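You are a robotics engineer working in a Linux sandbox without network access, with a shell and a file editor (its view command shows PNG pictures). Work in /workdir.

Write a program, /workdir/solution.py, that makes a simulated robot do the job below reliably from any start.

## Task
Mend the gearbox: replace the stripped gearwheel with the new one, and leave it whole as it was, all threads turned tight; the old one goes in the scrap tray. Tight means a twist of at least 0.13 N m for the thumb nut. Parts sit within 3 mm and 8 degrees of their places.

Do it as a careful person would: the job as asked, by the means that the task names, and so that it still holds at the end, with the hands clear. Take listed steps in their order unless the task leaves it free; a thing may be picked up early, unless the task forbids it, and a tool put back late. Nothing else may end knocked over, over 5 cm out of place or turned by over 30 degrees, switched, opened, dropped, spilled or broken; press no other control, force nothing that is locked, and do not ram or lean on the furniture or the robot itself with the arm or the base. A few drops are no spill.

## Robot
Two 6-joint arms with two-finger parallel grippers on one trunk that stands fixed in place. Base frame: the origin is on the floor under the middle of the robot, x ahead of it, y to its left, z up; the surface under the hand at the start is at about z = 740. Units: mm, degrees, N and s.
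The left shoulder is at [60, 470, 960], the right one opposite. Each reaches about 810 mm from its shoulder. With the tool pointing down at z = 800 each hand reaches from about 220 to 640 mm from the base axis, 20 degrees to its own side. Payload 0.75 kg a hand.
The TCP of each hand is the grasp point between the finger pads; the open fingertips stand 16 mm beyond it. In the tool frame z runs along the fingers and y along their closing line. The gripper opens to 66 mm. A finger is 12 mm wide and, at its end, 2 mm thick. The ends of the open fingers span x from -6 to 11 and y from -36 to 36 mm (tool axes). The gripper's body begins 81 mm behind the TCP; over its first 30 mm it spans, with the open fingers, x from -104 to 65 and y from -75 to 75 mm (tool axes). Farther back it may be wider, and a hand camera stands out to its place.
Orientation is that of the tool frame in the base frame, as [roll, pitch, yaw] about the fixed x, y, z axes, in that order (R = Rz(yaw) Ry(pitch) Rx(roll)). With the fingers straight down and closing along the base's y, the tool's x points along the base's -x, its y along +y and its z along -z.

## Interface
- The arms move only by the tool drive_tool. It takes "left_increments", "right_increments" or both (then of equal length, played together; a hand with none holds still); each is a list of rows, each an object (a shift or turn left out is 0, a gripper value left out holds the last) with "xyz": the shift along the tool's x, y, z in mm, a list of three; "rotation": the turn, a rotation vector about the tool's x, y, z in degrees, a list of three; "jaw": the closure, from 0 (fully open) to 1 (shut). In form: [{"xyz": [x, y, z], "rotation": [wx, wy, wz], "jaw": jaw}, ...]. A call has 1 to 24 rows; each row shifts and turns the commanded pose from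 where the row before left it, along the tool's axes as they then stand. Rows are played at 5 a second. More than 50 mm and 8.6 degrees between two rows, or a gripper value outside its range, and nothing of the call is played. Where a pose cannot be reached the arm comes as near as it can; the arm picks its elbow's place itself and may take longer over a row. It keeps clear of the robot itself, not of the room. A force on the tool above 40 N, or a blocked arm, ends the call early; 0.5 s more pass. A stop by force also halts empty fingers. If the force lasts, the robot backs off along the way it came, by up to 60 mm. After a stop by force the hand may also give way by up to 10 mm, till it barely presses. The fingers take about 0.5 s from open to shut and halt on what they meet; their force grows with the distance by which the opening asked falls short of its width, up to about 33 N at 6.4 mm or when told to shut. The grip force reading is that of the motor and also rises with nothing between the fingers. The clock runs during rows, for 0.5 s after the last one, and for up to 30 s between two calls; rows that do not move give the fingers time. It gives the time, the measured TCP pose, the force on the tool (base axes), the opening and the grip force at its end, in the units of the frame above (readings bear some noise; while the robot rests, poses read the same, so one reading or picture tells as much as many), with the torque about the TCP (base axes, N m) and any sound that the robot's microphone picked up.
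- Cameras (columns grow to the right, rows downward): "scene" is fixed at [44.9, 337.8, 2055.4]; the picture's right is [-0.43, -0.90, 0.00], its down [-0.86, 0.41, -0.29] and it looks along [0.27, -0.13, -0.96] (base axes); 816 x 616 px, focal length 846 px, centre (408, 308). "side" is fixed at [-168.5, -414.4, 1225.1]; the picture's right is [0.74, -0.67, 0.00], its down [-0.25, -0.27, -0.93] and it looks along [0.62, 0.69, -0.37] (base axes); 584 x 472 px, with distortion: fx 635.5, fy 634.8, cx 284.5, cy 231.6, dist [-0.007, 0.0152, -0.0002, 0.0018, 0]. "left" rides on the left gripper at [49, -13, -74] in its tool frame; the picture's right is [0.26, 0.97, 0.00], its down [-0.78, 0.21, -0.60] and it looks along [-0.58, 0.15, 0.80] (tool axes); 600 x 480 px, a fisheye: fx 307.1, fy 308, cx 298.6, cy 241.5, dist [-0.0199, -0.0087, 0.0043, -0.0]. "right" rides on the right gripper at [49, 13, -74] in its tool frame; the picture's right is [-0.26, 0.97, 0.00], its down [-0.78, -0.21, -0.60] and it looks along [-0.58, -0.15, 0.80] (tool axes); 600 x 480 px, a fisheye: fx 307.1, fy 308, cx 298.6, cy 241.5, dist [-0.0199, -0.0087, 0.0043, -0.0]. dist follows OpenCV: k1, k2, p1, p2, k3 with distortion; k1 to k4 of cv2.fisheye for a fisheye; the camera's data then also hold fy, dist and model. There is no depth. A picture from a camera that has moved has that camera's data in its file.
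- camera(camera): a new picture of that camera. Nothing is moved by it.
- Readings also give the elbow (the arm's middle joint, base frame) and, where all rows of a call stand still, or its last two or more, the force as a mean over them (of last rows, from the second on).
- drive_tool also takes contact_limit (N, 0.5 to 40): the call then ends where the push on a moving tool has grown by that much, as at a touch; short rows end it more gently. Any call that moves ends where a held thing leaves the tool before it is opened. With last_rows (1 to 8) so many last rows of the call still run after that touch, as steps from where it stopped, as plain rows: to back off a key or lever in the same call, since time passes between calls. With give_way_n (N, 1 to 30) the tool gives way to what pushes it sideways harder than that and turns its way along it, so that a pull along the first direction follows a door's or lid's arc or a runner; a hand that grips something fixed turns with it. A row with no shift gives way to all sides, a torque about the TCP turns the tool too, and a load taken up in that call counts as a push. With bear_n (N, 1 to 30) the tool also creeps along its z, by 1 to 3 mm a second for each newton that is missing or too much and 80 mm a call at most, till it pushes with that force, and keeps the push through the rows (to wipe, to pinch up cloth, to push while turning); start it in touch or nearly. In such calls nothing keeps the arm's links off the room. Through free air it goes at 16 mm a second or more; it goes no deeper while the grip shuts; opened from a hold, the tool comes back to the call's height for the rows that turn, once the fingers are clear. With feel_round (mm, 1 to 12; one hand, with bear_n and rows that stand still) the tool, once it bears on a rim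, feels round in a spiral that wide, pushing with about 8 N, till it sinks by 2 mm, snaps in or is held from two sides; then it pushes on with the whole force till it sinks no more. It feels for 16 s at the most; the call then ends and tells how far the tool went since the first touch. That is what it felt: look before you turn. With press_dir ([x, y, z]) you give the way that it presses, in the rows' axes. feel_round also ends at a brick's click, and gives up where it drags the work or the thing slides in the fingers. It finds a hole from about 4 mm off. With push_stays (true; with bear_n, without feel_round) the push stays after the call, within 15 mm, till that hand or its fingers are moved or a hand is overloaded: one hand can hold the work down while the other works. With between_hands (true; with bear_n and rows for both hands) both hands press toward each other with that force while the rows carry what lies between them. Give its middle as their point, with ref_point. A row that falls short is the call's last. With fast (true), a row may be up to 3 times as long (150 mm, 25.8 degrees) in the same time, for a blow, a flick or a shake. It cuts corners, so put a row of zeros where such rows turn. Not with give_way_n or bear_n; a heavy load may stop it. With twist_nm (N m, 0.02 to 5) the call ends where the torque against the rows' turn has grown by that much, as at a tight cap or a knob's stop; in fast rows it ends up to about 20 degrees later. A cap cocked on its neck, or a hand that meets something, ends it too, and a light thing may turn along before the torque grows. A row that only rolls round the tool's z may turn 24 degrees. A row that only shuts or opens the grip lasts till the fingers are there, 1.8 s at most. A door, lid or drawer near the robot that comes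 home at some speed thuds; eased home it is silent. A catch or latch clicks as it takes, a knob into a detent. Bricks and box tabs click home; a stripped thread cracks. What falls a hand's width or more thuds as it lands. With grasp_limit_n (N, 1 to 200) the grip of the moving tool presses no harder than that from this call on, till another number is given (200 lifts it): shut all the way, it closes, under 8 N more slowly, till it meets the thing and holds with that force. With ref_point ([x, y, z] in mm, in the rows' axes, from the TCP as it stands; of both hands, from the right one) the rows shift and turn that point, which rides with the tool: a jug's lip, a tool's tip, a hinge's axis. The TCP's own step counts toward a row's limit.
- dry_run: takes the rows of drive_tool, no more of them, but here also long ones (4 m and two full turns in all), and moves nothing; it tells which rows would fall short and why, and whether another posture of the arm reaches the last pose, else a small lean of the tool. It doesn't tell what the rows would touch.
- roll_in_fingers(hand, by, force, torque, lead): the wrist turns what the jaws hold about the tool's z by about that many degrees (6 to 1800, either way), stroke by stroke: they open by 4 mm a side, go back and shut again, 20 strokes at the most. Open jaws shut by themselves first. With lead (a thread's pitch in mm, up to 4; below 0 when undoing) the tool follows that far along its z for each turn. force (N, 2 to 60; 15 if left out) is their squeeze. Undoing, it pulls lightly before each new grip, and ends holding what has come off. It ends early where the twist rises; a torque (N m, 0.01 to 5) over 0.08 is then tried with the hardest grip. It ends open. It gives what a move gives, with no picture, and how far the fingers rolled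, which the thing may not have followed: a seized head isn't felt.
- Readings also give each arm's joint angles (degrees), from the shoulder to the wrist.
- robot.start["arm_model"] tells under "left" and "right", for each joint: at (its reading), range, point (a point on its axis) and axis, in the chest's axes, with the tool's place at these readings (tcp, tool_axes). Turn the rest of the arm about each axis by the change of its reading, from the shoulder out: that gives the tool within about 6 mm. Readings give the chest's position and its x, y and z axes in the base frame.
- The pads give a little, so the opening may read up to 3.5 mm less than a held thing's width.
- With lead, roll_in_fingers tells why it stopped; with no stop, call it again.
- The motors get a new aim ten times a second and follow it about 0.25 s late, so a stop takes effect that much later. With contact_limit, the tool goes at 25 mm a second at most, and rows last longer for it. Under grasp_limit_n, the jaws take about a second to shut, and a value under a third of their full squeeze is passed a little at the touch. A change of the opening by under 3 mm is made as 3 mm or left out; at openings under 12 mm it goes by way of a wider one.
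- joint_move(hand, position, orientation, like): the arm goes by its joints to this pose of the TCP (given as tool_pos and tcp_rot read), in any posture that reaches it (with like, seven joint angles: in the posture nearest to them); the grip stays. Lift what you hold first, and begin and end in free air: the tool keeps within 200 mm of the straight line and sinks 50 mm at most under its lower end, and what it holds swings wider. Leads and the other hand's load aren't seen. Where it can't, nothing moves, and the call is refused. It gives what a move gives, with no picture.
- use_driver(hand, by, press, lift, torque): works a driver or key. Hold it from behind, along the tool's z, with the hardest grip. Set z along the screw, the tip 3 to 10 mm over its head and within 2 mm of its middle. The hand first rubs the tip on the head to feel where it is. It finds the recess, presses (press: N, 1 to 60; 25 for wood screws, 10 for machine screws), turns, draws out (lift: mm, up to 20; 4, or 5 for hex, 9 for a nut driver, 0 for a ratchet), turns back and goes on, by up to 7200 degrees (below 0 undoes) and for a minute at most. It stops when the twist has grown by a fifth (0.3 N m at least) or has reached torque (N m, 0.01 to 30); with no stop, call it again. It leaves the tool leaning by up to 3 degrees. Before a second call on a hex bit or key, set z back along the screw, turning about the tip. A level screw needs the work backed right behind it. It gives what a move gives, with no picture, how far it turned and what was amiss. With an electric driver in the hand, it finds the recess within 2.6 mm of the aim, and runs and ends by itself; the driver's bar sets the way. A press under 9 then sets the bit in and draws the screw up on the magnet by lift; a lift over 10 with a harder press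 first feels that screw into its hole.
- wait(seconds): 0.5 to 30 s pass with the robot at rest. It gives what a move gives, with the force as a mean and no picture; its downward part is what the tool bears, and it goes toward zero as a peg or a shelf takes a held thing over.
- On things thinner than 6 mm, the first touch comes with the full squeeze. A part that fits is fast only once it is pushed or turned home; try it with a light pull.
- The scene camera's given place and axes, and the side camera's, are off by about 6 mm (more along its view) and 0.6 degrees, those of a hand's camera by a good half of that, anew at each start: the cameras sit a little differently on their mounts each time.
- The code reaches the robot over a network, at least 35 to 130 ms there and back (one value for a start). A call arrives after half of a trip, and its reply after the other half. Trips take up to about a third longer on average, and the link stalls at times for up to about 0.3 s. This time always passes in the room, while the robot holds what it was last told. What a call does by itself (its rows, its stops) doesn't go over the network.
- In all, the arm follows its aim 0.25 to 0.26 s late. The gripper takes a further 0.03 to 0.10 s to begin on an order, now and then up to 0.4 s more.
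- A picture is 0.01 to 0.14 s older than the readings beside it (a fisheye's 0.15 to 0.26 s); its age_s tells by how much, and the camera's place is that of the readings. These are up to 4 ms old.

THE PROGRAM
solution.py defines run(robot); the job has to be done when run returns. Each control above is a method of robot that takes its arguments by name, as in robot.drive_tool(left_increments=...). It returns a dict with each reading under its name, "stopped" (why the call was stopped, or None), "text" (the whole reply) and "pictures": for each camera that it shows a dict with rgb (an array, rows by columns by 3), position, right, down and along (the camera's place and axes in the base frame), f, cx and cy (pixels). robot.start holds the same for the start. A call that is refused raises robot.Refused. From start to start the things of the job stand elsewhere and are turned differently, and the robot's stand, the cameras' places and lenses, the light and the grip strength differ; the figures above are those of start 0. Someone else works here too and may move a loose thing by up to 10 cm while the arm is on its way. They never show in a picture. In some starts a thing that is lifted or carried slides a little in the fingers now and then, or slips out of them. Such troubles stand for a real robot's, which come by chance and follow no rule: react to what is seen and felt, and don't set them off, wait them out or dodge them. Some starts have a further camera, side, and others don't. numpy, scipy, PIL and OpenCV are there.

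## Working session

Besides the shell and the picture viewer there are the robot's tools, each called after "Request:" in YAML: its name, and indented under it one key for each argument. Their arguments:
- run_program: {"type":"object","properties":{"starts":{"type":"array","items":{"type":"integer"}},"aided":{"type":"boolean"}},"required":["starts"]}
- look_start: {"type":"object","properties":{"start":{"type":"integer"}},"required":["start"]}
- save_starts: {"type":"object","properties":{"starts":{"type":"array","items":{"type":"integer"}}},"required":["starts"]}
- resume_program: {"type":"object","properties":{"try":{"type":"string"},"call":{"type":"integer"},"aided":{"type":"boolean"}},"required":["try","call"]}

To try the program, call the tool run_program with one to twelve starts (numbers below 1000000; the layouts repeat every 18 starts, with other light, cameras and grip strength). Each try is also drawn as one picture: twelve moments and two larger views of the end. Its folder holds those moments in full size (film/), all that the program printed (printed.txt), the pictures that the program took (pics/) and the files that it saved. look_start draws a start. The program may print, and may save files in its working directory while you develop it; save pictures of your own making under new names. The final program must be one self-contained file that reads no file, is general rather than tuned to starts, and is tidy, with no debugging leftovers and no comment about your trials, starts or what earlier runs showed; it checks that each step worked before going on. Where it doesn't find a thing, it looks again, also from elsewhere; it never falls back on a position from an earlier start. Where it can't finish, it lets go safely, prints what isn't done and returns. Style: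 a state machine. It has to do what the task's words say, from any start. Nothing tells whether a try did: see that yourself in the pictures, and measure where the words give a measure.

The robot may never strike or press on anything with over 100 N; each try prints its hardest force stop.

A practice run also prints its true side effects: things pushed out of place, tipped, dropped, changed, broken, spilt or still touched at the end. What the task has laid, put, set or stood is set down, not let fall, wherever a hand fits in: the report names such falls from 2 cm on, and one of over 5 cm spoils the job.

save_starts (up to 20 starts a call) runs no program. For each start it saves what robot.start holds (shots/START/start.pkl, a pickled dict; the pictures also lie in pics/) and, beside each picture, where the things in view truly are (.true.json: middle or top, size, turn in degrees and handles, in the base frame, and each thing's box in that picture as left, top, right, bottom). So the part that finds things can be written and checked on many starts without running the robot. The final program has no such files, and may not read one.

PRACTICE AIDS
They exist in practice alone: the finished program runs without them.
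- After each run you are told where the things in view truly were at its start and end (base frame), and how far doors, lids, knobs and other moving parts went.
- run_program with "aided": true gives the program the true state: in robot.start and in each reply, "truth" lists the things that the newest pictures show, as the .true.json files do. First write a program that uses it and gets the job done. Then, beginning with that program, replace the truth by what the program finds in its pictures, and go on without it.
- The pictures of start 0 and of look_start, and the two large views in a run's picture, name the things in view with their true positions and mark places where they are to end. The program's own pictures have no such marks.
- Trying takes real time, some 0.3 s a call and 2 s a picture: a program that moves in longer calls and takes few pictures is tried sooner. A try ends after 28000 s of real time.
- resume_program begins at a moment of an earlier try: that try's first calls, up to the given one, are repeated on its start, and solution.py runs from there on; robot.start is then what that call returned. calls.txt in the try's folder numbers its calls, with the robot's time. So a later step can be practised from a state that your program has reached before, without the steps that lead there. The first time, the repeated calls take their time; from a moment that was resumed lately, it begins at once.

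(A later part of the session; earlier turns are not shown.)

```bash
cd /workdir/dev; cat p1_geom.py p2_vision.py
```

```text
import cv2
import numpy as np
from scipy.spatial.transform import Rotation

from devlog import note, snap, record, TRUTH
# ------------------------------------------------------------------ geometry


def frame(R=None, p=(0, 0, 0)):
    M = np.eye(4)
    if R is not None:
        M[:3, :3] = R
    M[:3, 3] = p
    return M


def turn(v):
    """Rotation matrix of a rotation vector in degrees."""
    return cv2.Rodrigues(np.radians(np.asarray(v, float)))[0]


def turn_of(R):
    return Rotation.from_matrix(R).as_rotvec(degrees=True)


def rot_z(angle):
    return turn((0, 0, angle))


def shift(x=0.0, y=0.0, z=0.0):
    return frame(p=(x, y, z))


def twist(x):
    return frame(turn(x[3:]), x[:3])


def inv(M):
    return frame(M[:3, :3].T, -M[:3, :3].T @ M[:3, 3])


def apply(M, P):
    return np.asarray(P, float) @ M[:3, :3].T + M[:3, 3]


def gap(A, B):
    """Shift and turn, in base axes, that lead from pose A to pose B."""
    return np.r_[B[:3, 3] - A[:3, 3], turn_of(B[:3, :3] @ A[:3, :3].T)]


def moved(M, d):
    return frame(turn(d[3:]) @ M[:3, :3], M[:3, 3] + d[:3])


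def raised(M, height):
    return shift(z=height) @ M


def norm(v):
    return float(np.linalg.norm(v))


def unit(v):
    return np.asarray(v, float) / max(norm(v), 1e-9)


def wrap(angle, period=360.0):
    return (angle + period / 2) % period - period / 2


def heading(v):
    return float(np.degrees(np.arctan2(v[1], v[0])))


def tilt_of(M):
    """The angle of a frame's z from straight up."""
    return float(np.degrees(np.arccos(np.clip(M[2, 2], -1, 1))))


def lean_of(M):
    """The angle of a frame's z from straight down."""
    return 180 - tilt_of(M)


def pointing_down(yaw):
    """Fingers straight down; at yaw 0 they close along y and the camera is on the robot's side."""
    return rot_z(yaw) @ np.diag([-1.0, 1.0, -1.0])


def yaw_of(tool):
    return heading(tool[:3, 1]) - 90


def levelled(M, height=None):
    return frame(rot_z(heading(M[:3, 0])), (M[0, 3], M[1, 3], M[2, 3] if height is None else height))
from p1_geom import *
# ------------------------------------------------------------------ pictures


class Picture:
    """One camera image with its lens model; `pose` is the camera in the frame of the caller."""

    def __init__(self, data):
        self.rgb = np.ascontiguousarray(data["rgb"])
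        self.height, self.width = self.rgb.shape[:2]
        self.focal = np.array([data["f"], data.get("fy", data["f"])], float)
        self.centre = np.array([data["cx"], data["cy"]], float)
        self.fisheye = data.get("model") == "fisheye"
        self.dist = np.asarray(data["dist"], float) if "dist" in data else np.zeros(5)
        u, _, v = np.linalg.svd(np.stack([data["right"], data["down"], data["along"]], 1))
        self.pose = frame(u @ v, data["position"])
        self.soft = cv2.GaussianBlur(np.sqrt(self.rgb.astype(np.float32) / 255), (0, 0), 0.7)
        self.blocked = np.zeros((self.height, self.width), bool)
        if self.fisheye:
            rows, cols = np.mgrid[:self.height, :self.width]
            self.blocked = np.hypot(cols - self.centre[0], rows - self.centre[1]) > 1.03 * self.focal[0]
        self._edge_maps = None

    def pixels(self, X):
        """Pixels of points given in the camera's frame."""
        k = self.dist
        if self.fisheye:
            r = np.hypot(X[..., 0], X[..., 1]) + 1e-9
            t = np.arctan2(r, X[..., 2])
            t2 = np.minimum(t * t, 2.5)
            xy = X[..., :2] * (t * (1 + t2 * (k[0] + t2 * (k[1] + t2 * (k[2] + t2 * k[3])))) / r)[..., None]
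        else:
            z = np.maximum(X[..., 2], 1.0)
            x, y = X[..., 0] / z, X[..., 1] / z
            r2 = np.minimum(x * x + y * y, 1.0)
            s = 1 + r2 * (k[0] + r2 * (k[1] + r2 * k[4]))
            xy = np.stack([x * s + 2 * k[2] * x * y + k[3] * (r2 + 2 * x * x),
                           y * s + k[2] * (r2 + 2 * y * y) + 2 * k[3] * x * y], -1)
        return xy * self.focal + self.centre

    def project(self, P):
        return self.pixels(apply(inv(self.pose), P))

    def inside(self, u, margin=3):
        return (u[..., 0] > margin) & (u[..., 0] < self.width - 1 - margin) \
            & (u[..., 1] > margin) & (u[..., 1] < self.height - 1 - margin)

    def shows(self, u):
        ok = self.inside(u)
        ok[ok] = ~self.blocked[u[ok][:, 1].astype(int), u[ok][:, 0].astype(int)]
        return ok

    def edge_maps(self):
        """Softened edge strength for eight directions of the edge's normal."""
        if self._edge_maps is None:
            gx, gy = cv2.Sobel(self.soft, cv2.CV_32F, 1, 0) / 8, cv2.Sobel(self.soft, cv2.CV_32F, 0, 1) / 8
            maps = []
            for a in np.arange(8) * np.pi / 8:
                g = np.linalg.norm(gx * float(np.cos(a)) + gy * float(np.sin(a)), axis=2)
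                g = cv2.GaussianBlur(cv2.dilate(np.minimum(g / 0.06, 1), np.ones((3, 3))), (0, 0), 1.2)
                g[self.blocked] = 0.25
                maps.append(g)
            self._edge_maps = np.array(maps)
        return self._edge_maps


def edge_strengths(image, centres, normal, tooth):
    """The contrast across an edge at rows of places. For a toothed edge, `tooth` is its pitch in pixels.

    Coarse teeth are found by the ripple that they make along the edge, which is strongest on the pitch circle.
    """
    def sample(rows, along, across):
        shifts = (normal[rows, ::-1] * (1, -1) * along + normal[rows] * across) * np.maximum(tooth[rows, None], 3)
        q = (centres[rows] + shifts[:, None]).astype(np.float32)
        colours = cv2.remap(image, q[..., 0], q[..., 1], cv2.INTER_LINEAR, borderMode=cv2.BORDER_REPLICATE)
        return colours.reshape(*q.shape[:2], -1)

    g = np.zeros(centres.shape[:2])
    for rows, across, gain in ((tooth <= 3, 0.167, 0.2), ((tooth > 3) & (tooth <= 7), 0.38, 0.1)):
        if rows.any():
            contrast = sum(sample(rows, t, across) - sample(rows, t, -across) for t in np.arange(-2, 3) / 5)
            g[rows] = gain * np.linalg.norm(contrast, axis=2)
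    rows = tooth > 7
    if rows.any():
        ripple = sum(sample(rows, t, across) * np.exp(2j * np.pi * t)
                     for t in np.arange(-3.5, 4) / 8 for across in (-0.2, 0, 0.2))
        g[rows] = 0.15 * np.linalg.norm(ripple, axis=2)
    return g


def nearest_edges(image, u, normal, reach, tooth=0.0):
    """Distance along each normal to the likeliest edge, and that edge's strength."""
    steps = np.arange(-reach - 0.5, reach + 0.51, 0.5)
    g = edge_strengths(image, u[:, None] + steps[None, :, None] * normal[:, None], normal, tooth + np.zeros(len(u)))
    peak = (g[:, 1:-1] >= g[:, 2:]) & (g[:, 1:-1] > g[:, :-2])
    merit = np.where(peak, np.sqrt(g[:, 1:-1]) * np.exp(-0.5 * (steps[1:-1] / (0.7 * reach)) ** 2), 0)
    k, i = merit.argmax(1) + 1, np.arange(len(u))
    a, b, c = g[i, k - 1], g[i, k], g[i, k + 1]
    found = merit.max(1) > 0
    distance = steps[k] + 0.25 * (a - c) / np.minimum(a - 2 * b + c, -1e-9)
    return np.where(found, distance, 0), np.where(found, b, 0)


# ------------------------------------------------------------------ solids and their outlines


def line_points(a, b, weight, count):
    """Rows of point, tangent, weight and tooth pitch along a straight edge."""
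    t = (np.arange(count) + 0.5) / count
    return np.c_[a + t[:, None] * (b - a), np.tile([*unit(b - a), weight, 0], (count, 1))]


class Solid:
    """An upright box (half = two half sides) or cylinder (half = radius).

    Four weights tell how well its edges show: the near face's outline, that face's crease toward the eye, the far
    face's outline and the upright outline. With all of them 0 it only hides things. One without thickness is
    a mark on a face, and shows from above or, with `under`, from below.
    """

    def __init__(self, x, y, z0, z1, half, weights=(1.0, 0.5, 1.0, 1.0), tooth=0.0, under=False):
        self.at = np.array([x, y, 0.0])
        self.z0, self.z1, self.half, self.weights, self.under = z0, z1, half, weights, under
        self.round = np.isscalar(half)
        if self.round:
            a = np.linspace(0, 2 * np.pi, int(np.clip(4 * half, 12, 56)), endpoint=False)
            self.rim = np.c_[half * np.cos(a), half * np.sin(a), 0 * a, -np.sin(a), np.cos(a), 0 * a, 0 * a, 0 * a + tooth]
        else:
            corners = np.array([(1, 1, 0), (-1, 1, 0), (-1, -1, 0), (1, -1, 0)]) * (*half, 0)
            self.rim = np.vstack([line_points(a, b, 1.0, int(np.clip(norm(b - a) / 2, 6, 36)))
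                                  for a, b in zip(corners, np.roll(corners, -1, 0))])
        self.rim[:, :3] += self.at

    def outline(self, eye):
        """Rows of point, tangent and weight of the edges that face the eye."""
        face, crease, far_face, upright = self.weights
        thick, from_below = self.z1 > self.z0, eye[2] < (self.z0 + self.z1) / 2
        if not thick and from_below != self.under:
            return self.rim[:0]
        facing = np.cross(eye - self.rim[:, :3], self.rim[:, 3:6])[:, 2] > 0
        near, far = self.rim.copy(), self.rim[facing]
        near[:, 2], far[:, 2] = (self.z0, self.z1) if from_below else (self.z1, self.z0)
        near[:, 6], far[:, 6] = np.where(facing & thick, crease, face), far_face * thick
        parts = [near, far]
        e = (eye - self.at)[:2]
        if self.round:
            turns = np.arctan2(e[1], e[0]) + np.array([1, -1]) * np.arccos(min(1.0, self.half / max(norm(e), 1e-6)))
            feet = self.half * np.c_[np.cos(turns), np.sin(turns)] if facing.any() else []
        else:
            feet = [c for c in np.array([(1, 1), (-1, 1), (-1, -1), (1, -1)]) * self.half
                    if ((e - c) * c > 0).sum() == 1]
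        for x, y in feet if self.z1 - self.z0 > 4 else []:
            parts.append(line_points(self.at + (x, y, self.z0), self.at + (x, y, self.z1), upright,
                                     int((self.z1 - self.z0) / 2)))
        rows = np.vstack(parts)
        return rows[rows[:, 6] > 0]

    def distance(self, P):
        """How far points lie beside or above it."""
        d = P[:, :2] - self.at[:2]
        beside = np.linalg.norm(d, axis=1) - self.half if self.round else (np.abs(d) - self.half).max(1)
        return np.maximum(beside, P[:, 2] - self.z1)

    def hides(self, eye, P, skin=0.4):
        if self.z1 - self.z0 <= 2 * skin:
            return np.zeros(len(P), bool)
        D = P - eye
        D = np.where(np.abs(D) < 1e-9, 1e-9, D)
        e = eye - self.at
        a, b = (self.z0 + skin - e[2]) / D[:, 2], (self.z1 - skin - e[2]) / D[:, 2]
        enter, leave = np.minimum(a, b), np.maximum(a, b)
        if self.round:
            aa, bb = (D[:, :2] ** 2).sum(1), D[:, :2] @ e[:2]
            root = bb * bb - aa * (e[:2] @ e[:2] - (self.half - skin) ** 2)
            span = np.sqrt(np.maximum(root, 0))
            enter = np.maximum(enter, (-bb - span) / aa)
            leave = np.where(root > 0, np.minimum(leave, (-bb + span) / aa), -1)
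        else:
            for i in (0, 1):
                a, b = (skin - self.half[i] - e[i]) / D[:, i], (self.half[i] - skin - e[i]) / D[:, i]
                enter, leave = np.maximum(enter, np.minimum(a, b)), np.minimum(leave, np.maximum(a, b))
        return (enter < leave) & (enter < 1) & (leave > 0)


def seen_outline(picture, solids, pose, others=()):
    """The outline points of a body that neither it nor the other (solids, pose) bodies hide."""
    eye = (inv(pose) @ picture.pose)[:3, 3]
    rows = np.vstack([solid.outline(eye) for solid in solids])
    keep = np.ones(len(rows), bool)
    for body, place, skin in [(solids, pose, 0.4)] + [(s, p, -1.0) for s, p in others]:
        there = inv(place) @ pose
        P, e = apply(there, rows[:, :3]), apply(there, eye)
        for solid in body:
            keep &= ~solid.hides(e, P, skin)
    return rows[keep]


def outline_pixels(picture, rows, pose):
    M = inv(picture.pose) @ pose
    u = picture.pixels(apply(M, rows[:, :3]))
    t = picture.pixels(apply(M, rows[:, :3] + 0.2 * rows[:, 3:6])) - u
    length = np.linalg.norm(t, axis=1) + 1e-12
    return u, t[:, ::-1] * (1, -1) / length[:, None], rows[:, 7] * length / 0.2


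def edge_jacobian(picture, rows, pose, u, normal):
    M = inv(picture.pose) @ pose
    return np.stack([((picture.pixels(apply(M @ twist(e * 0.01), rows[:, :3])) - u) * normal).sum(1) / 0.01
                     for e in np.eye(6)], 1)


def refine(picture, solids, pose, prior, spread, others=(), reaches=(7, 5, 3.5, 2.5, 2, 2)):
    """Pulls a body's outline onto the picture's edges. Gives its pose and the share that matches.

    `spread` (mm and degrees, in the body's axes) tells how far it may plausibly lie from `prior`.
    """
    hold = np.diag(1 / np.asarray(spread, float) ** 2)
    score = 0.0
    for reach in reaches:
        rows = seen_outline(picture, solids, pose, others)
        u, normal, tooth = outline_pixels(picture, rows, pose)
        ok = picture.shows(u)
        if ok.sum() < 12:
            return pose, 0.0
        rows, u, normal = rows[ok], u[ok], normal[ok]
        distance, strength = nearest_edges(picture.soft, u, normal, reach, tooth[ok])
        trust = rows[:, 6] * np.clip(strength / 0.04, 0, 1)
        J = edge_jacobian(picture, rows, pose, u, normal)
        back = inv(pose) @ prior
        back = np.r_[back[:3, 3], turn_of(back[:3, :3])]
        x = np.zeros(6)
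        for _ in range(6):
            w = trust / (1 + ((distance - J @ x) / (0.25 * reach)) ** 2)
            x = np.linalg.solve(J.T @ (w[:, None] * J) + hold, J.T @ (w * distance) + hold @ back)
        pose = pose @ twist(x)
        score = (trust * np.exp(-0.5 * ((distance - J @ x) / 0.8) ** 2)).sum() / (rows[:, 6].sum() + 3)
    return pose, float(score)


def slide(picture, solids, pose, radius, others=()):
    """Shifts a body across the view, by up to `radius` pixels, to where its outline meets most edges."""
    rows = seen_outline(picture, solids, pose, others)
    u, normal, _ = outline_pixels(picture, rows, pose)
    ok = picture.inside(u)
    if ok.sum() < 12:
        return 0.0, pose
    rows, u, normal = rows[ok], u[ok], normal[ok]
    maps = np.pad(picture.edge_maps(), ((0, 0), (radius, radius), (radius, radius)), constant_values=0.25)
    bins = np.round(np.arctan2(normal[:, 1], normal[:, 0]) / np.pi * 8).astype(int) % 8
    votes = np.zeros((2 * radius + 1, 2 * radius + 1), np.float32)
    for (x, y), k, w in zip(np.round(u).astype(int), bins, rows[:, 6]):
        votes += w * maps[k, y:y + 2 * radius + 1, x:x + 2 * radius + 1]
    row, col = np.unravel_index(votes.argmax(), votes.shape)
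    X = apply(inv(picture.pose) @ pose, rows[:, :3])
    J = np.stack([(picture.pixels(X @ turn(e * 0.01).T) - u).ravel() / 0.01 for e in np.eye(3)], 1)
    swing = np.linalg.lstsq(J, np.tile((col - radius, row - radius), len(u)), rcond=None)[0]
    return votes.max() / rows[:, 6].sum(), picture.pose @ frame(turn(swing)) @ inv(picture.pose) @ pose


def best_fit(fits):
    return max(fits, key=lambda fit: fit[1])


def locate(picture, solids, guess, spread, others=(), radius=0, yaws=(0,), heights=(0,), tries=3):
    """Best fit near a guess; with a radius, a coarse search comes first."""
    starts = []
    if radius:
        starts = [slide(picture, solids, guess @ frame(rot_z(yaw), (0, 0, dz)), radius, others)
                  for yaw in yaws for dz in heights]
        starts = [pose for _, pose in sorted(starts, key=lambda s: -s[0])[:tries]]
    return best_fit(refine(picture, solids, start, guess, spread, others) for start in [guess] + starts)


# ------------------------------------------------------------------ fingers

# Silhouette edges of a finger in tool axes, y counted outward from its gripping face:
# the tip, the edge away from the camera and the outer ridge.
FINGER_EDGES = np.array([[(6.3, 0.3, 16.4), (-1.2, 0.3, 16.0)],
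                         [(-2.8, 0.5, 13.9), (-20.8, 5.3, -35.9)],
                         [(8.0, 2.6, 14.0), (16.0, 19.3, -24.7)]])
FINGER_SHAPE = np.array([(-30, 8, -62), (-2.1, 0.2, 16), (7.6, 1.2, 16.4), (16, 19, -24), (21, 26, -36),
                         (18, 46, -50), (0, 70, -75), (-30, 40, -70)], float)


def on_finger(points, side, opening):
    return np.asarray(points, float) * (1, side, 1) + (0, side * opening / 2, 0)


def finger_outline(opening):
    return np.vstack([line_points(*on_finger(edge, side, opening), 1.0, count)
                      for side in (-1, 1) for edge, count in zip(FINGER_EDGES, (10, 22, 20))])


def mask_fingers(picture, mount, opening):
    mask = np.zeros((picture.height, picture.width), np.uint8)
    for side in (-1, 1):
        corners = on_finger(FINGER_SHAPE, side, opening)
        border = np.vstack([np.linspace(a, b, 8) for a, b in zip(corners, np.roll(corners, -1, 0))])
        cv2.fillPoly(mask, [np.round(picture.pixels(apply(inv(mount), border))).astype(np.int32)], 1)
    picture.blocked = picture.blocked | (cv2.dilate(mask, np.ones((7, 7))) > 0)


def fit_mount(views, mount):
    """The hand camera's true place on its gripper, from (picture, opening) views of the fingers."""
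    shades = [np.minimum(picture.soft.max(2), 0.6) for picture, _ in views]
    outlines = [finger_outline(opening) for _, opening in views]
    grid = np.stack(np.meshgrid(*[np.arange(-10, 10.1, 1.0)] * 3), -1).reshape(-1, 1, 3)
    votes = 0
    for (picture, _), shade, rows in zip(views, shades, outlines):
        strength = np.hypot(cv2.Sobel(shade, cv2.CV_32F, 1, 0), cv2.Sobel(shade, cv2.CV_32F, 0, 1))
        strength = cv2.GaussianBlur(np.minimum(strength, 0.4), (0, 0), 1.5)
        u = picture.pixels(apply(inv(mount), rows[::2, :3] - grid)).astype(np.float32)
        votes = votes + cv2.remap(strength, u[..., 0], u[..., 1], cv2.INTER_LINEAR).sum(1)
    x = np.r_[grid[votes.argmax(), 0], 0, 0, 0]
    hold = np.diag(1 / np.array([3, 3, 3, 0.25, 0.25, 0.25]) ** 2)
    for reach in (4, 3, 2, 2):
        Js, ds, ws = [], [], []
        for (picture, _), shade, rows in zip(views, shades, outlines):
            picture.pose = moved(mount, x)
            u, normal, _ = outline_pixels(picture, rows, np.eye(4))
            distance, strength = nearest_edges(shade, u, normal, reach)
            Js.append(np.stack([((picture.pixels(apply(inv(moved(mount, x + e * 0.01)), rows[:, :3])) - u)
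                                 * normal).sum(1) / 0.01 for e in np.eye(6)], 1))
            ds.append(distance)
            ws.append(np.clip(strength / 0.05, 0, 1))
        J, distance, trust = np.vstack(Js), np.concatenate(ds), np.concatenate(ws)
        step = np.zeros(6)
        for _ in range(5):
            w = trust / (1 + ((distance - J @ step) / (0.25 * reach)) ** 2)
            step = np.linalg.solve(J.T @ (w[:, None] * J) + hold, J.T @ (w * distance) - hold @ x)
        x = x + step
    return moved(mount, x), float(np.mean(trust * (np.abs(distance - J @ step) < 1)))
```

```bash
cd /workdir/dev; cat p3_arm.py p4_parts.py
```

```text
from p2_vision import *
import itertools
# ------------------------------------------------------------------ arms

JOINTS = [0, 1, 3, 4, 5, 6]
ROLL_RANGE = 174.0
ROLL_RUN_UP = 1.5  # the roll sticks too hard for smaller steps, so it backs off first
FULL_OPENING = 66.0
EASY_SPAN = 575.0  # from shoulder to wrist; an arm that is stretched farther steers badly
# Degrees by which a joint's command must lead it before it moves down (first row) or up (second row).
BREAKAWAY = np.array([[-0.11, -1.85, -0.8, -0.17, -0.17, -0.15],
                      [0.11, -0.35, -0.25, 0.17, 0.17, 0.15]])
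LANDING_SCATTER = np.array([0.07, 0.17, 0.17, 0.1, 0.14, 0.1])
ROLL_FRICTION = 0.05  # N m
OFFSET_SPREAD = np.array([0.3, 0.5, 0.5, 2.0, 2.0, 0.1])
TOLERANCE = np.array([0.6, 0.6, 1.4, 0.8, 0.8])


class Trouble(Exception):
    """A step has not worked. `go_back` names an earlier one that has to be done again."""

    def __init__(self, message, go_back=None):
        super().__init__(message)
        self.go_back = go_back


def row_step(row):
    return frame(turn(row.get("rotation", (0, 0, 0))), row.get("xyz", (0, 0, 0)))


def rows_through(aim, poses):
    """The fewest rows of drive_tool that lead from an aim through some poses, rounded as the robot rounds them."""
    rows = []
    for pose in poses:
        start, d = aim, gap(aim, pose)
        count = int(max(norm(d[:3]) / 48, norm(d[3:]) / 8.4)) + 1
        for k in range(1, count + 1):
            step = inv(aim) @ moved(start, d * k / count)
            rows.append({"xyz": step[:3, 3].round(1).tolist(), "rotation": turn_of(step[:3, :3]).round(2).tolist()})
            aim = aim @ row_step(rows[-1])
    return rows


def jaw_for(opening):
    return float(np.clip(1 - opening / FULL_OPENING, 0, 1))


def designed_mount(side):
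    """The hand camera in its tool's frame."""
    mirror = 1 if side == "left" else -1
    along, right = unit((-0.5765, 0.153 * mirror, 0.8025)), np.array((0.2565 * mirror, 0.9665, 0))
    right = unit(right - along * (right @ along))
    return frame(np.stack([right, np.cross(along, right), along], 1), (48.3, -12.85 * mirror, -74.05))


class Arm:
    """One arm. Its joints are soft and stick, so it is steered joint by joint around their friction."""

    def __init__(self, robot, side):
        self.robot, self.side = robot, side
        model = robot.start["arm_model"][side]
        chest = np.array(robot.start["chest position"], float)
        self.zero = np.array(model["at"], float)[JOINTS]
        self.points = np.array(model["point"], float)[JOINTS] + chest
        self.axes = np.array([unit(a) for a in np.array(model["axis"], float)[JOINTS]])
        self.tool = frame(Rotation.from_matrix(np.array(model["tool_axes"]).T).as_matrix(), chest + model["tcp"])
        self.shoulder = self.points[1]
        self.hand_length = (self.tool[:3, 3] - self.points[4]) @ self.tool[:3, 2]
        self.clockwise = np.sign(self.axes[5] @ self.tool[:3, 2])
        self.mount = designed_mount(side)
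        self.breakaway = BREAKAWAY.copy()
        self.offsets = np.zeros(6)
        self.roll_known = False
        self.roll_samples = [(2.0, 0.28)]
        self.load = None
        self.take(robot.start)
        self.aim = self.read

    def take(self, reply):
        key = self.side + "_"
        self.reply = reply
        self.read = frame(Rotation.from_euler("xyz", reply[key + "tcp_rot"], degrees=True).as_matrix(),
                          reply[key + "tool_pos"])
        self.joints = self.solve(self.read, np.array(reply[key + "joint angles"], float)[JOINTS])
        self.opening = float(reply[key + "gripper_width"])
        self.torque = float(np.array(reply[key + "moment"]) @ -self.read[:3, 2])

    def forward(self, q):
        """The tool's pose at these joint angles, and its Jacobian."""
        M, axes, points = np.eye(4), [], []
        for axis, point, angle in zip(self.axes, self.points, q - self.zero):
            axes.append(M[:3, :3] @ axis)
            points.append(apply(M, point))
            R = turn(axis * angle)
            M = M @ frame(R, point - R @ point)
        M = M @ self.tool
        axes = np.array(axes)
        return M, np.vstack([np.radians(np.cross(axes, M[:3, 3] - np.array(points))).T, axes.T])

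    def solve(self, goal, q):
        q = np.array(q, float)
        for _ in range(40):
            M, J = self.forward(q)
            d = gap(M, goal)
            if np.abs(d).max() < 0.01:
                break
            step = np.linalg.solve(J.T @ J + 0.003 * np.eye(6), J.T @ d)
            q += step * min(1.0, 15 / np.abs(step).max())
            q[2] = max(q[2], 6.0)
        return q

    def posture(self, goal):
        """Joint readings for a true pose of the tool."""
        q = self.solve(goal, self.joints + self.offsets) - self.offsets
        q[5] = np.clip(wrap(q[5]), -ROLL_RANGE, ROLL_RANGE)
        return q

    @property
    def pose(self):
        """Where the tool truly is, as far as the pictures have told."""
        return self.forward(self.joints + self.offsets)[0]

    def correct(self, seen):
        """Sets the joints' offsets so that the tool has the height and the lean at which it was seen."""
        for _ in range(3):
            M, J = self.forward(self.joints + self.offsets)
            K = J[2:5] * OFFSET_SPREAD
            self.offsets += OFFSET_SPREAD * (K.T @ np.linalg.solve(K @ K.T, gap(M, seen)[2:5]))

    def reach(self, point):
        return norm((np.asarray(point) - self.shoulder)[:2])

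    def bearing(self, point):
        return heading(np.asarray(point) - self.shoulder)

    def span(self, pose):
        return norm(apply(pose, (0, 0, -self.hand_length)) - self.shoulder)

    def sync(self):
        """Gives the arm a fresh command where it stands, so that its aim is known."""
        aim = self.command(self.joints, 0)
        position, angles = aim[:3, 3].round(1), Rotation.from_matrix(aim[:3, :3]).as_euler("xyz", degrees=True).round(1)
        self.aim = frame(Rotation.from_euler("xyz", angles, degrees=True).as_matrix(), position)
        self.take(self.robot.joint_move(hand=self.side, position=position.tolist(), orientation=angles.tolist(),
                                        like=np.insert(self.joints, 2, 0.0).tolist()))

    def drive(self, rows, **options):
        for first in range(0, len(rows), 24):
            part = rows[first:first + 24]
            self.take(self.robot.drive_tool(**{self.side + "_increments": part}, **options))
            for row in part:
                self.aim = self.aim @ row_step(row)
            stopped = self.reply["stopped"]
            if stopped:
                self.sync()
                raise Trouble(f"the {self.side} arm was stopped: {stopped}")

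    def command(self, q, way):
        """The aim that holds the joints at q, each about to move down (way -1), up (1) or neither (0)."""
        lead = self.breakaway.mean(0) + way * np.diff(self.breakaway, axis=0)[0] / 2
        lead[1] *= max(0.5, self.reach(self.forward(q)[0][:3, 3]) / 500)
        return self.forward(q + lead)[0]

    def path(self, q, step):
        """Joint angles along the straight way to posture q."""
        A, B = self.read, self.forward(q)[0]
        change = q - self.joints
        roll = (change[5] - change[0]) * self.axes[0, 2]
        swing = turn_of(B[:3, :3] @ (A[:3, :3] @ rot_z(roll)).T)
        way = B[:3, 3] - A[:3, 3]
        count = int(max(1, np.ceil(norm(way) / step), np.ceil((abs(roll) + norm(swing)) / 7)))
        postures = [self.joints]
        for t in np.arange(1, count) / count:
            postures.append(self.solve(frame(turn(swing * t) @ A[:3, :3] @ rot_z(roll * t), A[:3, 3] + way * t),
                                       postures[-1]))
        return postures + [q]

    def go(self, q, step=30.0, opening=None, learn=True, run_up=False):
        """Leads each joint past its friction to q, then eases the command so that nothing creeps."""
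        before = self.joints
        postures = self.path(q, step)
        ways = np.clip(np.diff(postures, axis=0) / 0.02, -1, 1)
        aims = [self.command(p, way) for p, way in zip(postures[1:], ways)]
        if len(ways) > 1:
            aims.insert(0, self.command(before, ways[0]))
        if run_up and 0.02 < abs(q[5] - before[5]) < ROLL_RUN_UP:
            aims.insert(0, self.command(before - ROLL_RUN_UP * np.sign(q - before) * (0, 0, 0, 0, 0, 1), 0))
        aims += [aims[-1], aims[-1], self.command(q, 0)]
        rows = rows_through(self.aim, aims)
        if opening is not None:
            rows[0]["jaw"] = jaw_for(opening)
        self.drive(rows)
        record(self, before, q, ways, step, learn)  # dev
        if learn and np.abs(q - before)[:5].max() < 4:
            for j in np.flatnonzero(np.abs(ways[-1][:5]) == 1):
                self.breakaway[int(ways[-1][j] > 0), j] += np.clip(0.35 * (q - self.joints)[j], -0.15, 0.15)

    def move(self, goal, **options):
        self.go(self.posture(goal), **options)

    def settle(self, goal, loose=1.0, tries=6, drift=(0, 0, 0), yaw=3.0):
        """Trims the pose with as few joints as will do, since every joint that moves lands a little off.

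        Before a dip, `drift` is the dip's sideways shift for each mm of height: an error along it does no harm.
        """
        weigh = np.eye(6)
        weigh[:2, 2] = -np.asarray(drift)[:2]
        weigh /= np.append(TOLERANCE, yaw)[:, None]
        for attempt in range(tries + 1):
            d = weigh @ gap(self.pose, goal)
            if max(norm(d[:2]) / loose, abs(d[2]) / max(loose, 1), norm(d[3:5]) / 1.5, abs(d[5])) < 1.2:
                return True
            if attempt == tries:
                return False
            if np.abs(d).max() > 8:
                self.move(goal, step=10)
                continue
            J = weigh @ self.forward(self.joints + self.offsets)[1]
            choices = []
            for used in itertools.product((0, 1), repeat=6):
                K = J * used
                change = np.linalg.solve(K.T @ K + 0.05 * np.eye(6), K.T @ d)
                choices.append((norm(d - K @ change) ** 2 + norm(K * LANDING_SCATTER) ** 2, used, change))
            self.go(self.joints + min(choices[1:])[2], run_up=True)

    def drift(self, point):
        """How a point that rides with the tool moves for each mm that the shoulder alone raises it."""
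        axis = rot_z(self.axes[0, 2] * (self.joints - self.zero)[0]) @ self.axes[1]
        way = np.cross(axis, point - self.shoulder)
        return way / way[2]

    def dip(self, depth):
        """Lowers the tool with the shoulder alone, so that no other joint adds its scatter."""
        q = self.joints.copy()
        q[1] -= depth / self.forward(q)[1][2, 1]
        self.go(q, step=3.0, learn=False)

    def spin(self, angle, sink=0.0):
        """Rolls the tool about its own axis, clockwise as seen from the wrist.

        With `sink` at 1 the arm is on the point of sinking; with more it presses, by some 5 N for each 1 more.
        """
        count = int(abs(angle) / 21) + 1
        rows = rows_through(self.aim, [self.command(self.joints, np.array((0, -sink, 0, 0, 0, 0)))]) if sink else []
        self.drive(rows + [{"rotation": [0, 0, round(angle / count, 2)]}] * count + [{}])

    def felt_twist(self):
        """The torque on what the fingers have just turned.

        Its reading is noisy and the roll's lag behind its aim is not, so the readings serve to scale the lag.
        """
        lag = self.clockwise * (self.solve(self.aim, self.joints) - self.joints)[5]
        self.roll_samples.append((lag, self.torque))
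        lags, torques = np.array(self.roll_samples).T
        return lag * (lags @ torques) / (lags @ lags) - ROLL_FRICTION

    def relax(self):
        self.drive(rows_through(self.aim, [self.command(self.joints, 0)]))

    def open(self, opening):
        self.drive([{"jaw": jaw_for(opening)}, {}])

    def shut(self, force):
        self.drive([{"jaw": 1.0}, {}], grasp_limit_n=force)

    def picture(self):
        picture = Picture(self.robot.camera(camera=self.side)["pictures"][self.side])
        picture.pose = self.pose @ self.mount
        mask_fingers(picture, self.mount, self.opening)
        return picture

    def calibrate(self):
        """Measures how the camera sits on its mount, by the fingers at two openings."""
        views = []
        for opening in (30, FULL_OPENING):
            self.open(opening)
            self.drive([{}, {}])
            views.append((Picture(self.robot.camera(camera=self.side)["pictures"][self.side]), self.opening))
        self.mount, score = fit_mount(views, designed_mount(self.side))
        note("mount", self.side, score, gap(designed_mount(self.side), self.mount))
        return score
from p3_arm import *
# ------------------------------------------------------------------ the parts, in mm

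TABLE_TOP, BOARD_TOP = 740.0, 749.0
STUD_X, STUD_TOP = 62.0, 101.0
PIN_X, PIN_TOP = 17.0, 83.5
PLATE_TOP = 48.35
GEAR_SEAT, BAR_SEAT, NUT_SEAT = 60.0, 77.0, 87.0
THREAD_LENGTH, THREAD_PITCH = 6.0, 1.0
UNSEEN = (0, 0, 0, 0)


def disc(x, y, z, radius, weight=1.0, under=False):
    return Solid(x, y, z, z, radius, (weight, 0, 0, 0), under=under)


def nut_solids(x=0.0, z=0.0):
    return [Solid(x, 0, z + 4.7, z + 13.3, 13.15, (0, 0, 0.5, 0.5)),
            disc(x, 0, z + 14, 12.35, 1.5), disc(x, 0, z + 14, 3.2, 2)]


def bar_solids(z=0.0):
    return [Solid(0, 0, z, z + 10, (72.6, 10.6), (1, 0.4, 0.6, 1))] \
        + [disc(x, 0, z + 10, 2.55) for x in (-PIN_X, PIN_X)] + [disc(x, 0, z + 10, 3.3) for x in (-STUD_X, STUD_X)]


def gear_solids(x=0.0, z=0.0, weight=1.0):
    return [Solid(x, 0, z, z + 10.2, 24.9, (weight, 0.7 * weight, 0, 0), tooth=3.1),
            Solid(x, 0, z + 10.2, z + 16, 7.75, (0.5, 0.5, 0.5, 0)), disc(x, 0, z + 16, 2.3, 2 * weight)]


# What shows of a part only once it has fallen over.
NUT_COLLAR = Solid(0, 0, 0, 4, 6.9, (1, 0.7, 0.7, 0))
NUT_UNDERSIDE = [NUT_COLLAR, disc(0, 0, 4, 12.35, 1.5, True), disc(0, 0, 0, 3.3, 2, True)]
GEAR_UNDERSIDE = [Solid(0, 0, 0, 10.2, 24.9, (0, 0, 0.5, 0.5), tooth=3.1), disc(0, 0, 0, 2.3, 2, True)]


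def gearbox_solids(gear, bar, nuts):
    """The gearbox about the middle of its foot, x toward the gearwheel; `nuts` maps a stud to its nut's rise."""
    solids = [Solid(0, 0, 0, 8.6, (78, 36), (1, 0.2, 1, 1)), Solid(0, 0, 46.7, PLATE_TOP, (71.57, 29.55), (1, 0.5, 0.5, 0)),
              Solid(-PIN_X, 0, 50, 58, 22.0, (0.3, 0, 0, 0), tooth=3.1), Solid(-PIN_X, 0, 58, 71, 11, UNSEEN),
              Solid(-46, 0, 50, 58, 7.1, (0.3, 0, 0, 0), tooth=3.1),
              Solid(PIN_X, 0, PLATE_TOP, GEAR_SEAT, 5.87, (1, 0.5, 0.5, 0.5))]
    solids += [disc(i * 64.6, j * 22.3, PLATE_TOP, 3.2, 0.3) for i in (1, -1) for j in (1, -1)]
    for x in (-STUD_X, STUD_X):
        solids.append(Solid(x, 0, PLATE_TOP, BAR_SEAT, 5.22, (1, 1, 1, 1)))
        if x in nuts:
            solids += nut_solids(x, NUT_SEAT + nuts[x])
        else:
            solids += [Solid(x, 0, BAR_SEAT, STUD_TOP - 0.7, 2.92, (1, 0, 0, 1)), disc(x, 0, STUD_TOP, 2.0)]
    if gear:
        solids += gear_solids(PIN_X, GEAR_SEAT, 0.3)
    if bar:
        return solids + bar_solids(BAR_SEAT)[:3]
    for x in (-PIN_X, PIN_X):
        solids += [Solid(x, 0, GEAR_SEAT, PIN_TOP - 0.7, 2.3, (0, 0, 0, 1)), disc(x, 0, PIN_TOP, 1.47, 1.5)]
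    return solids
```

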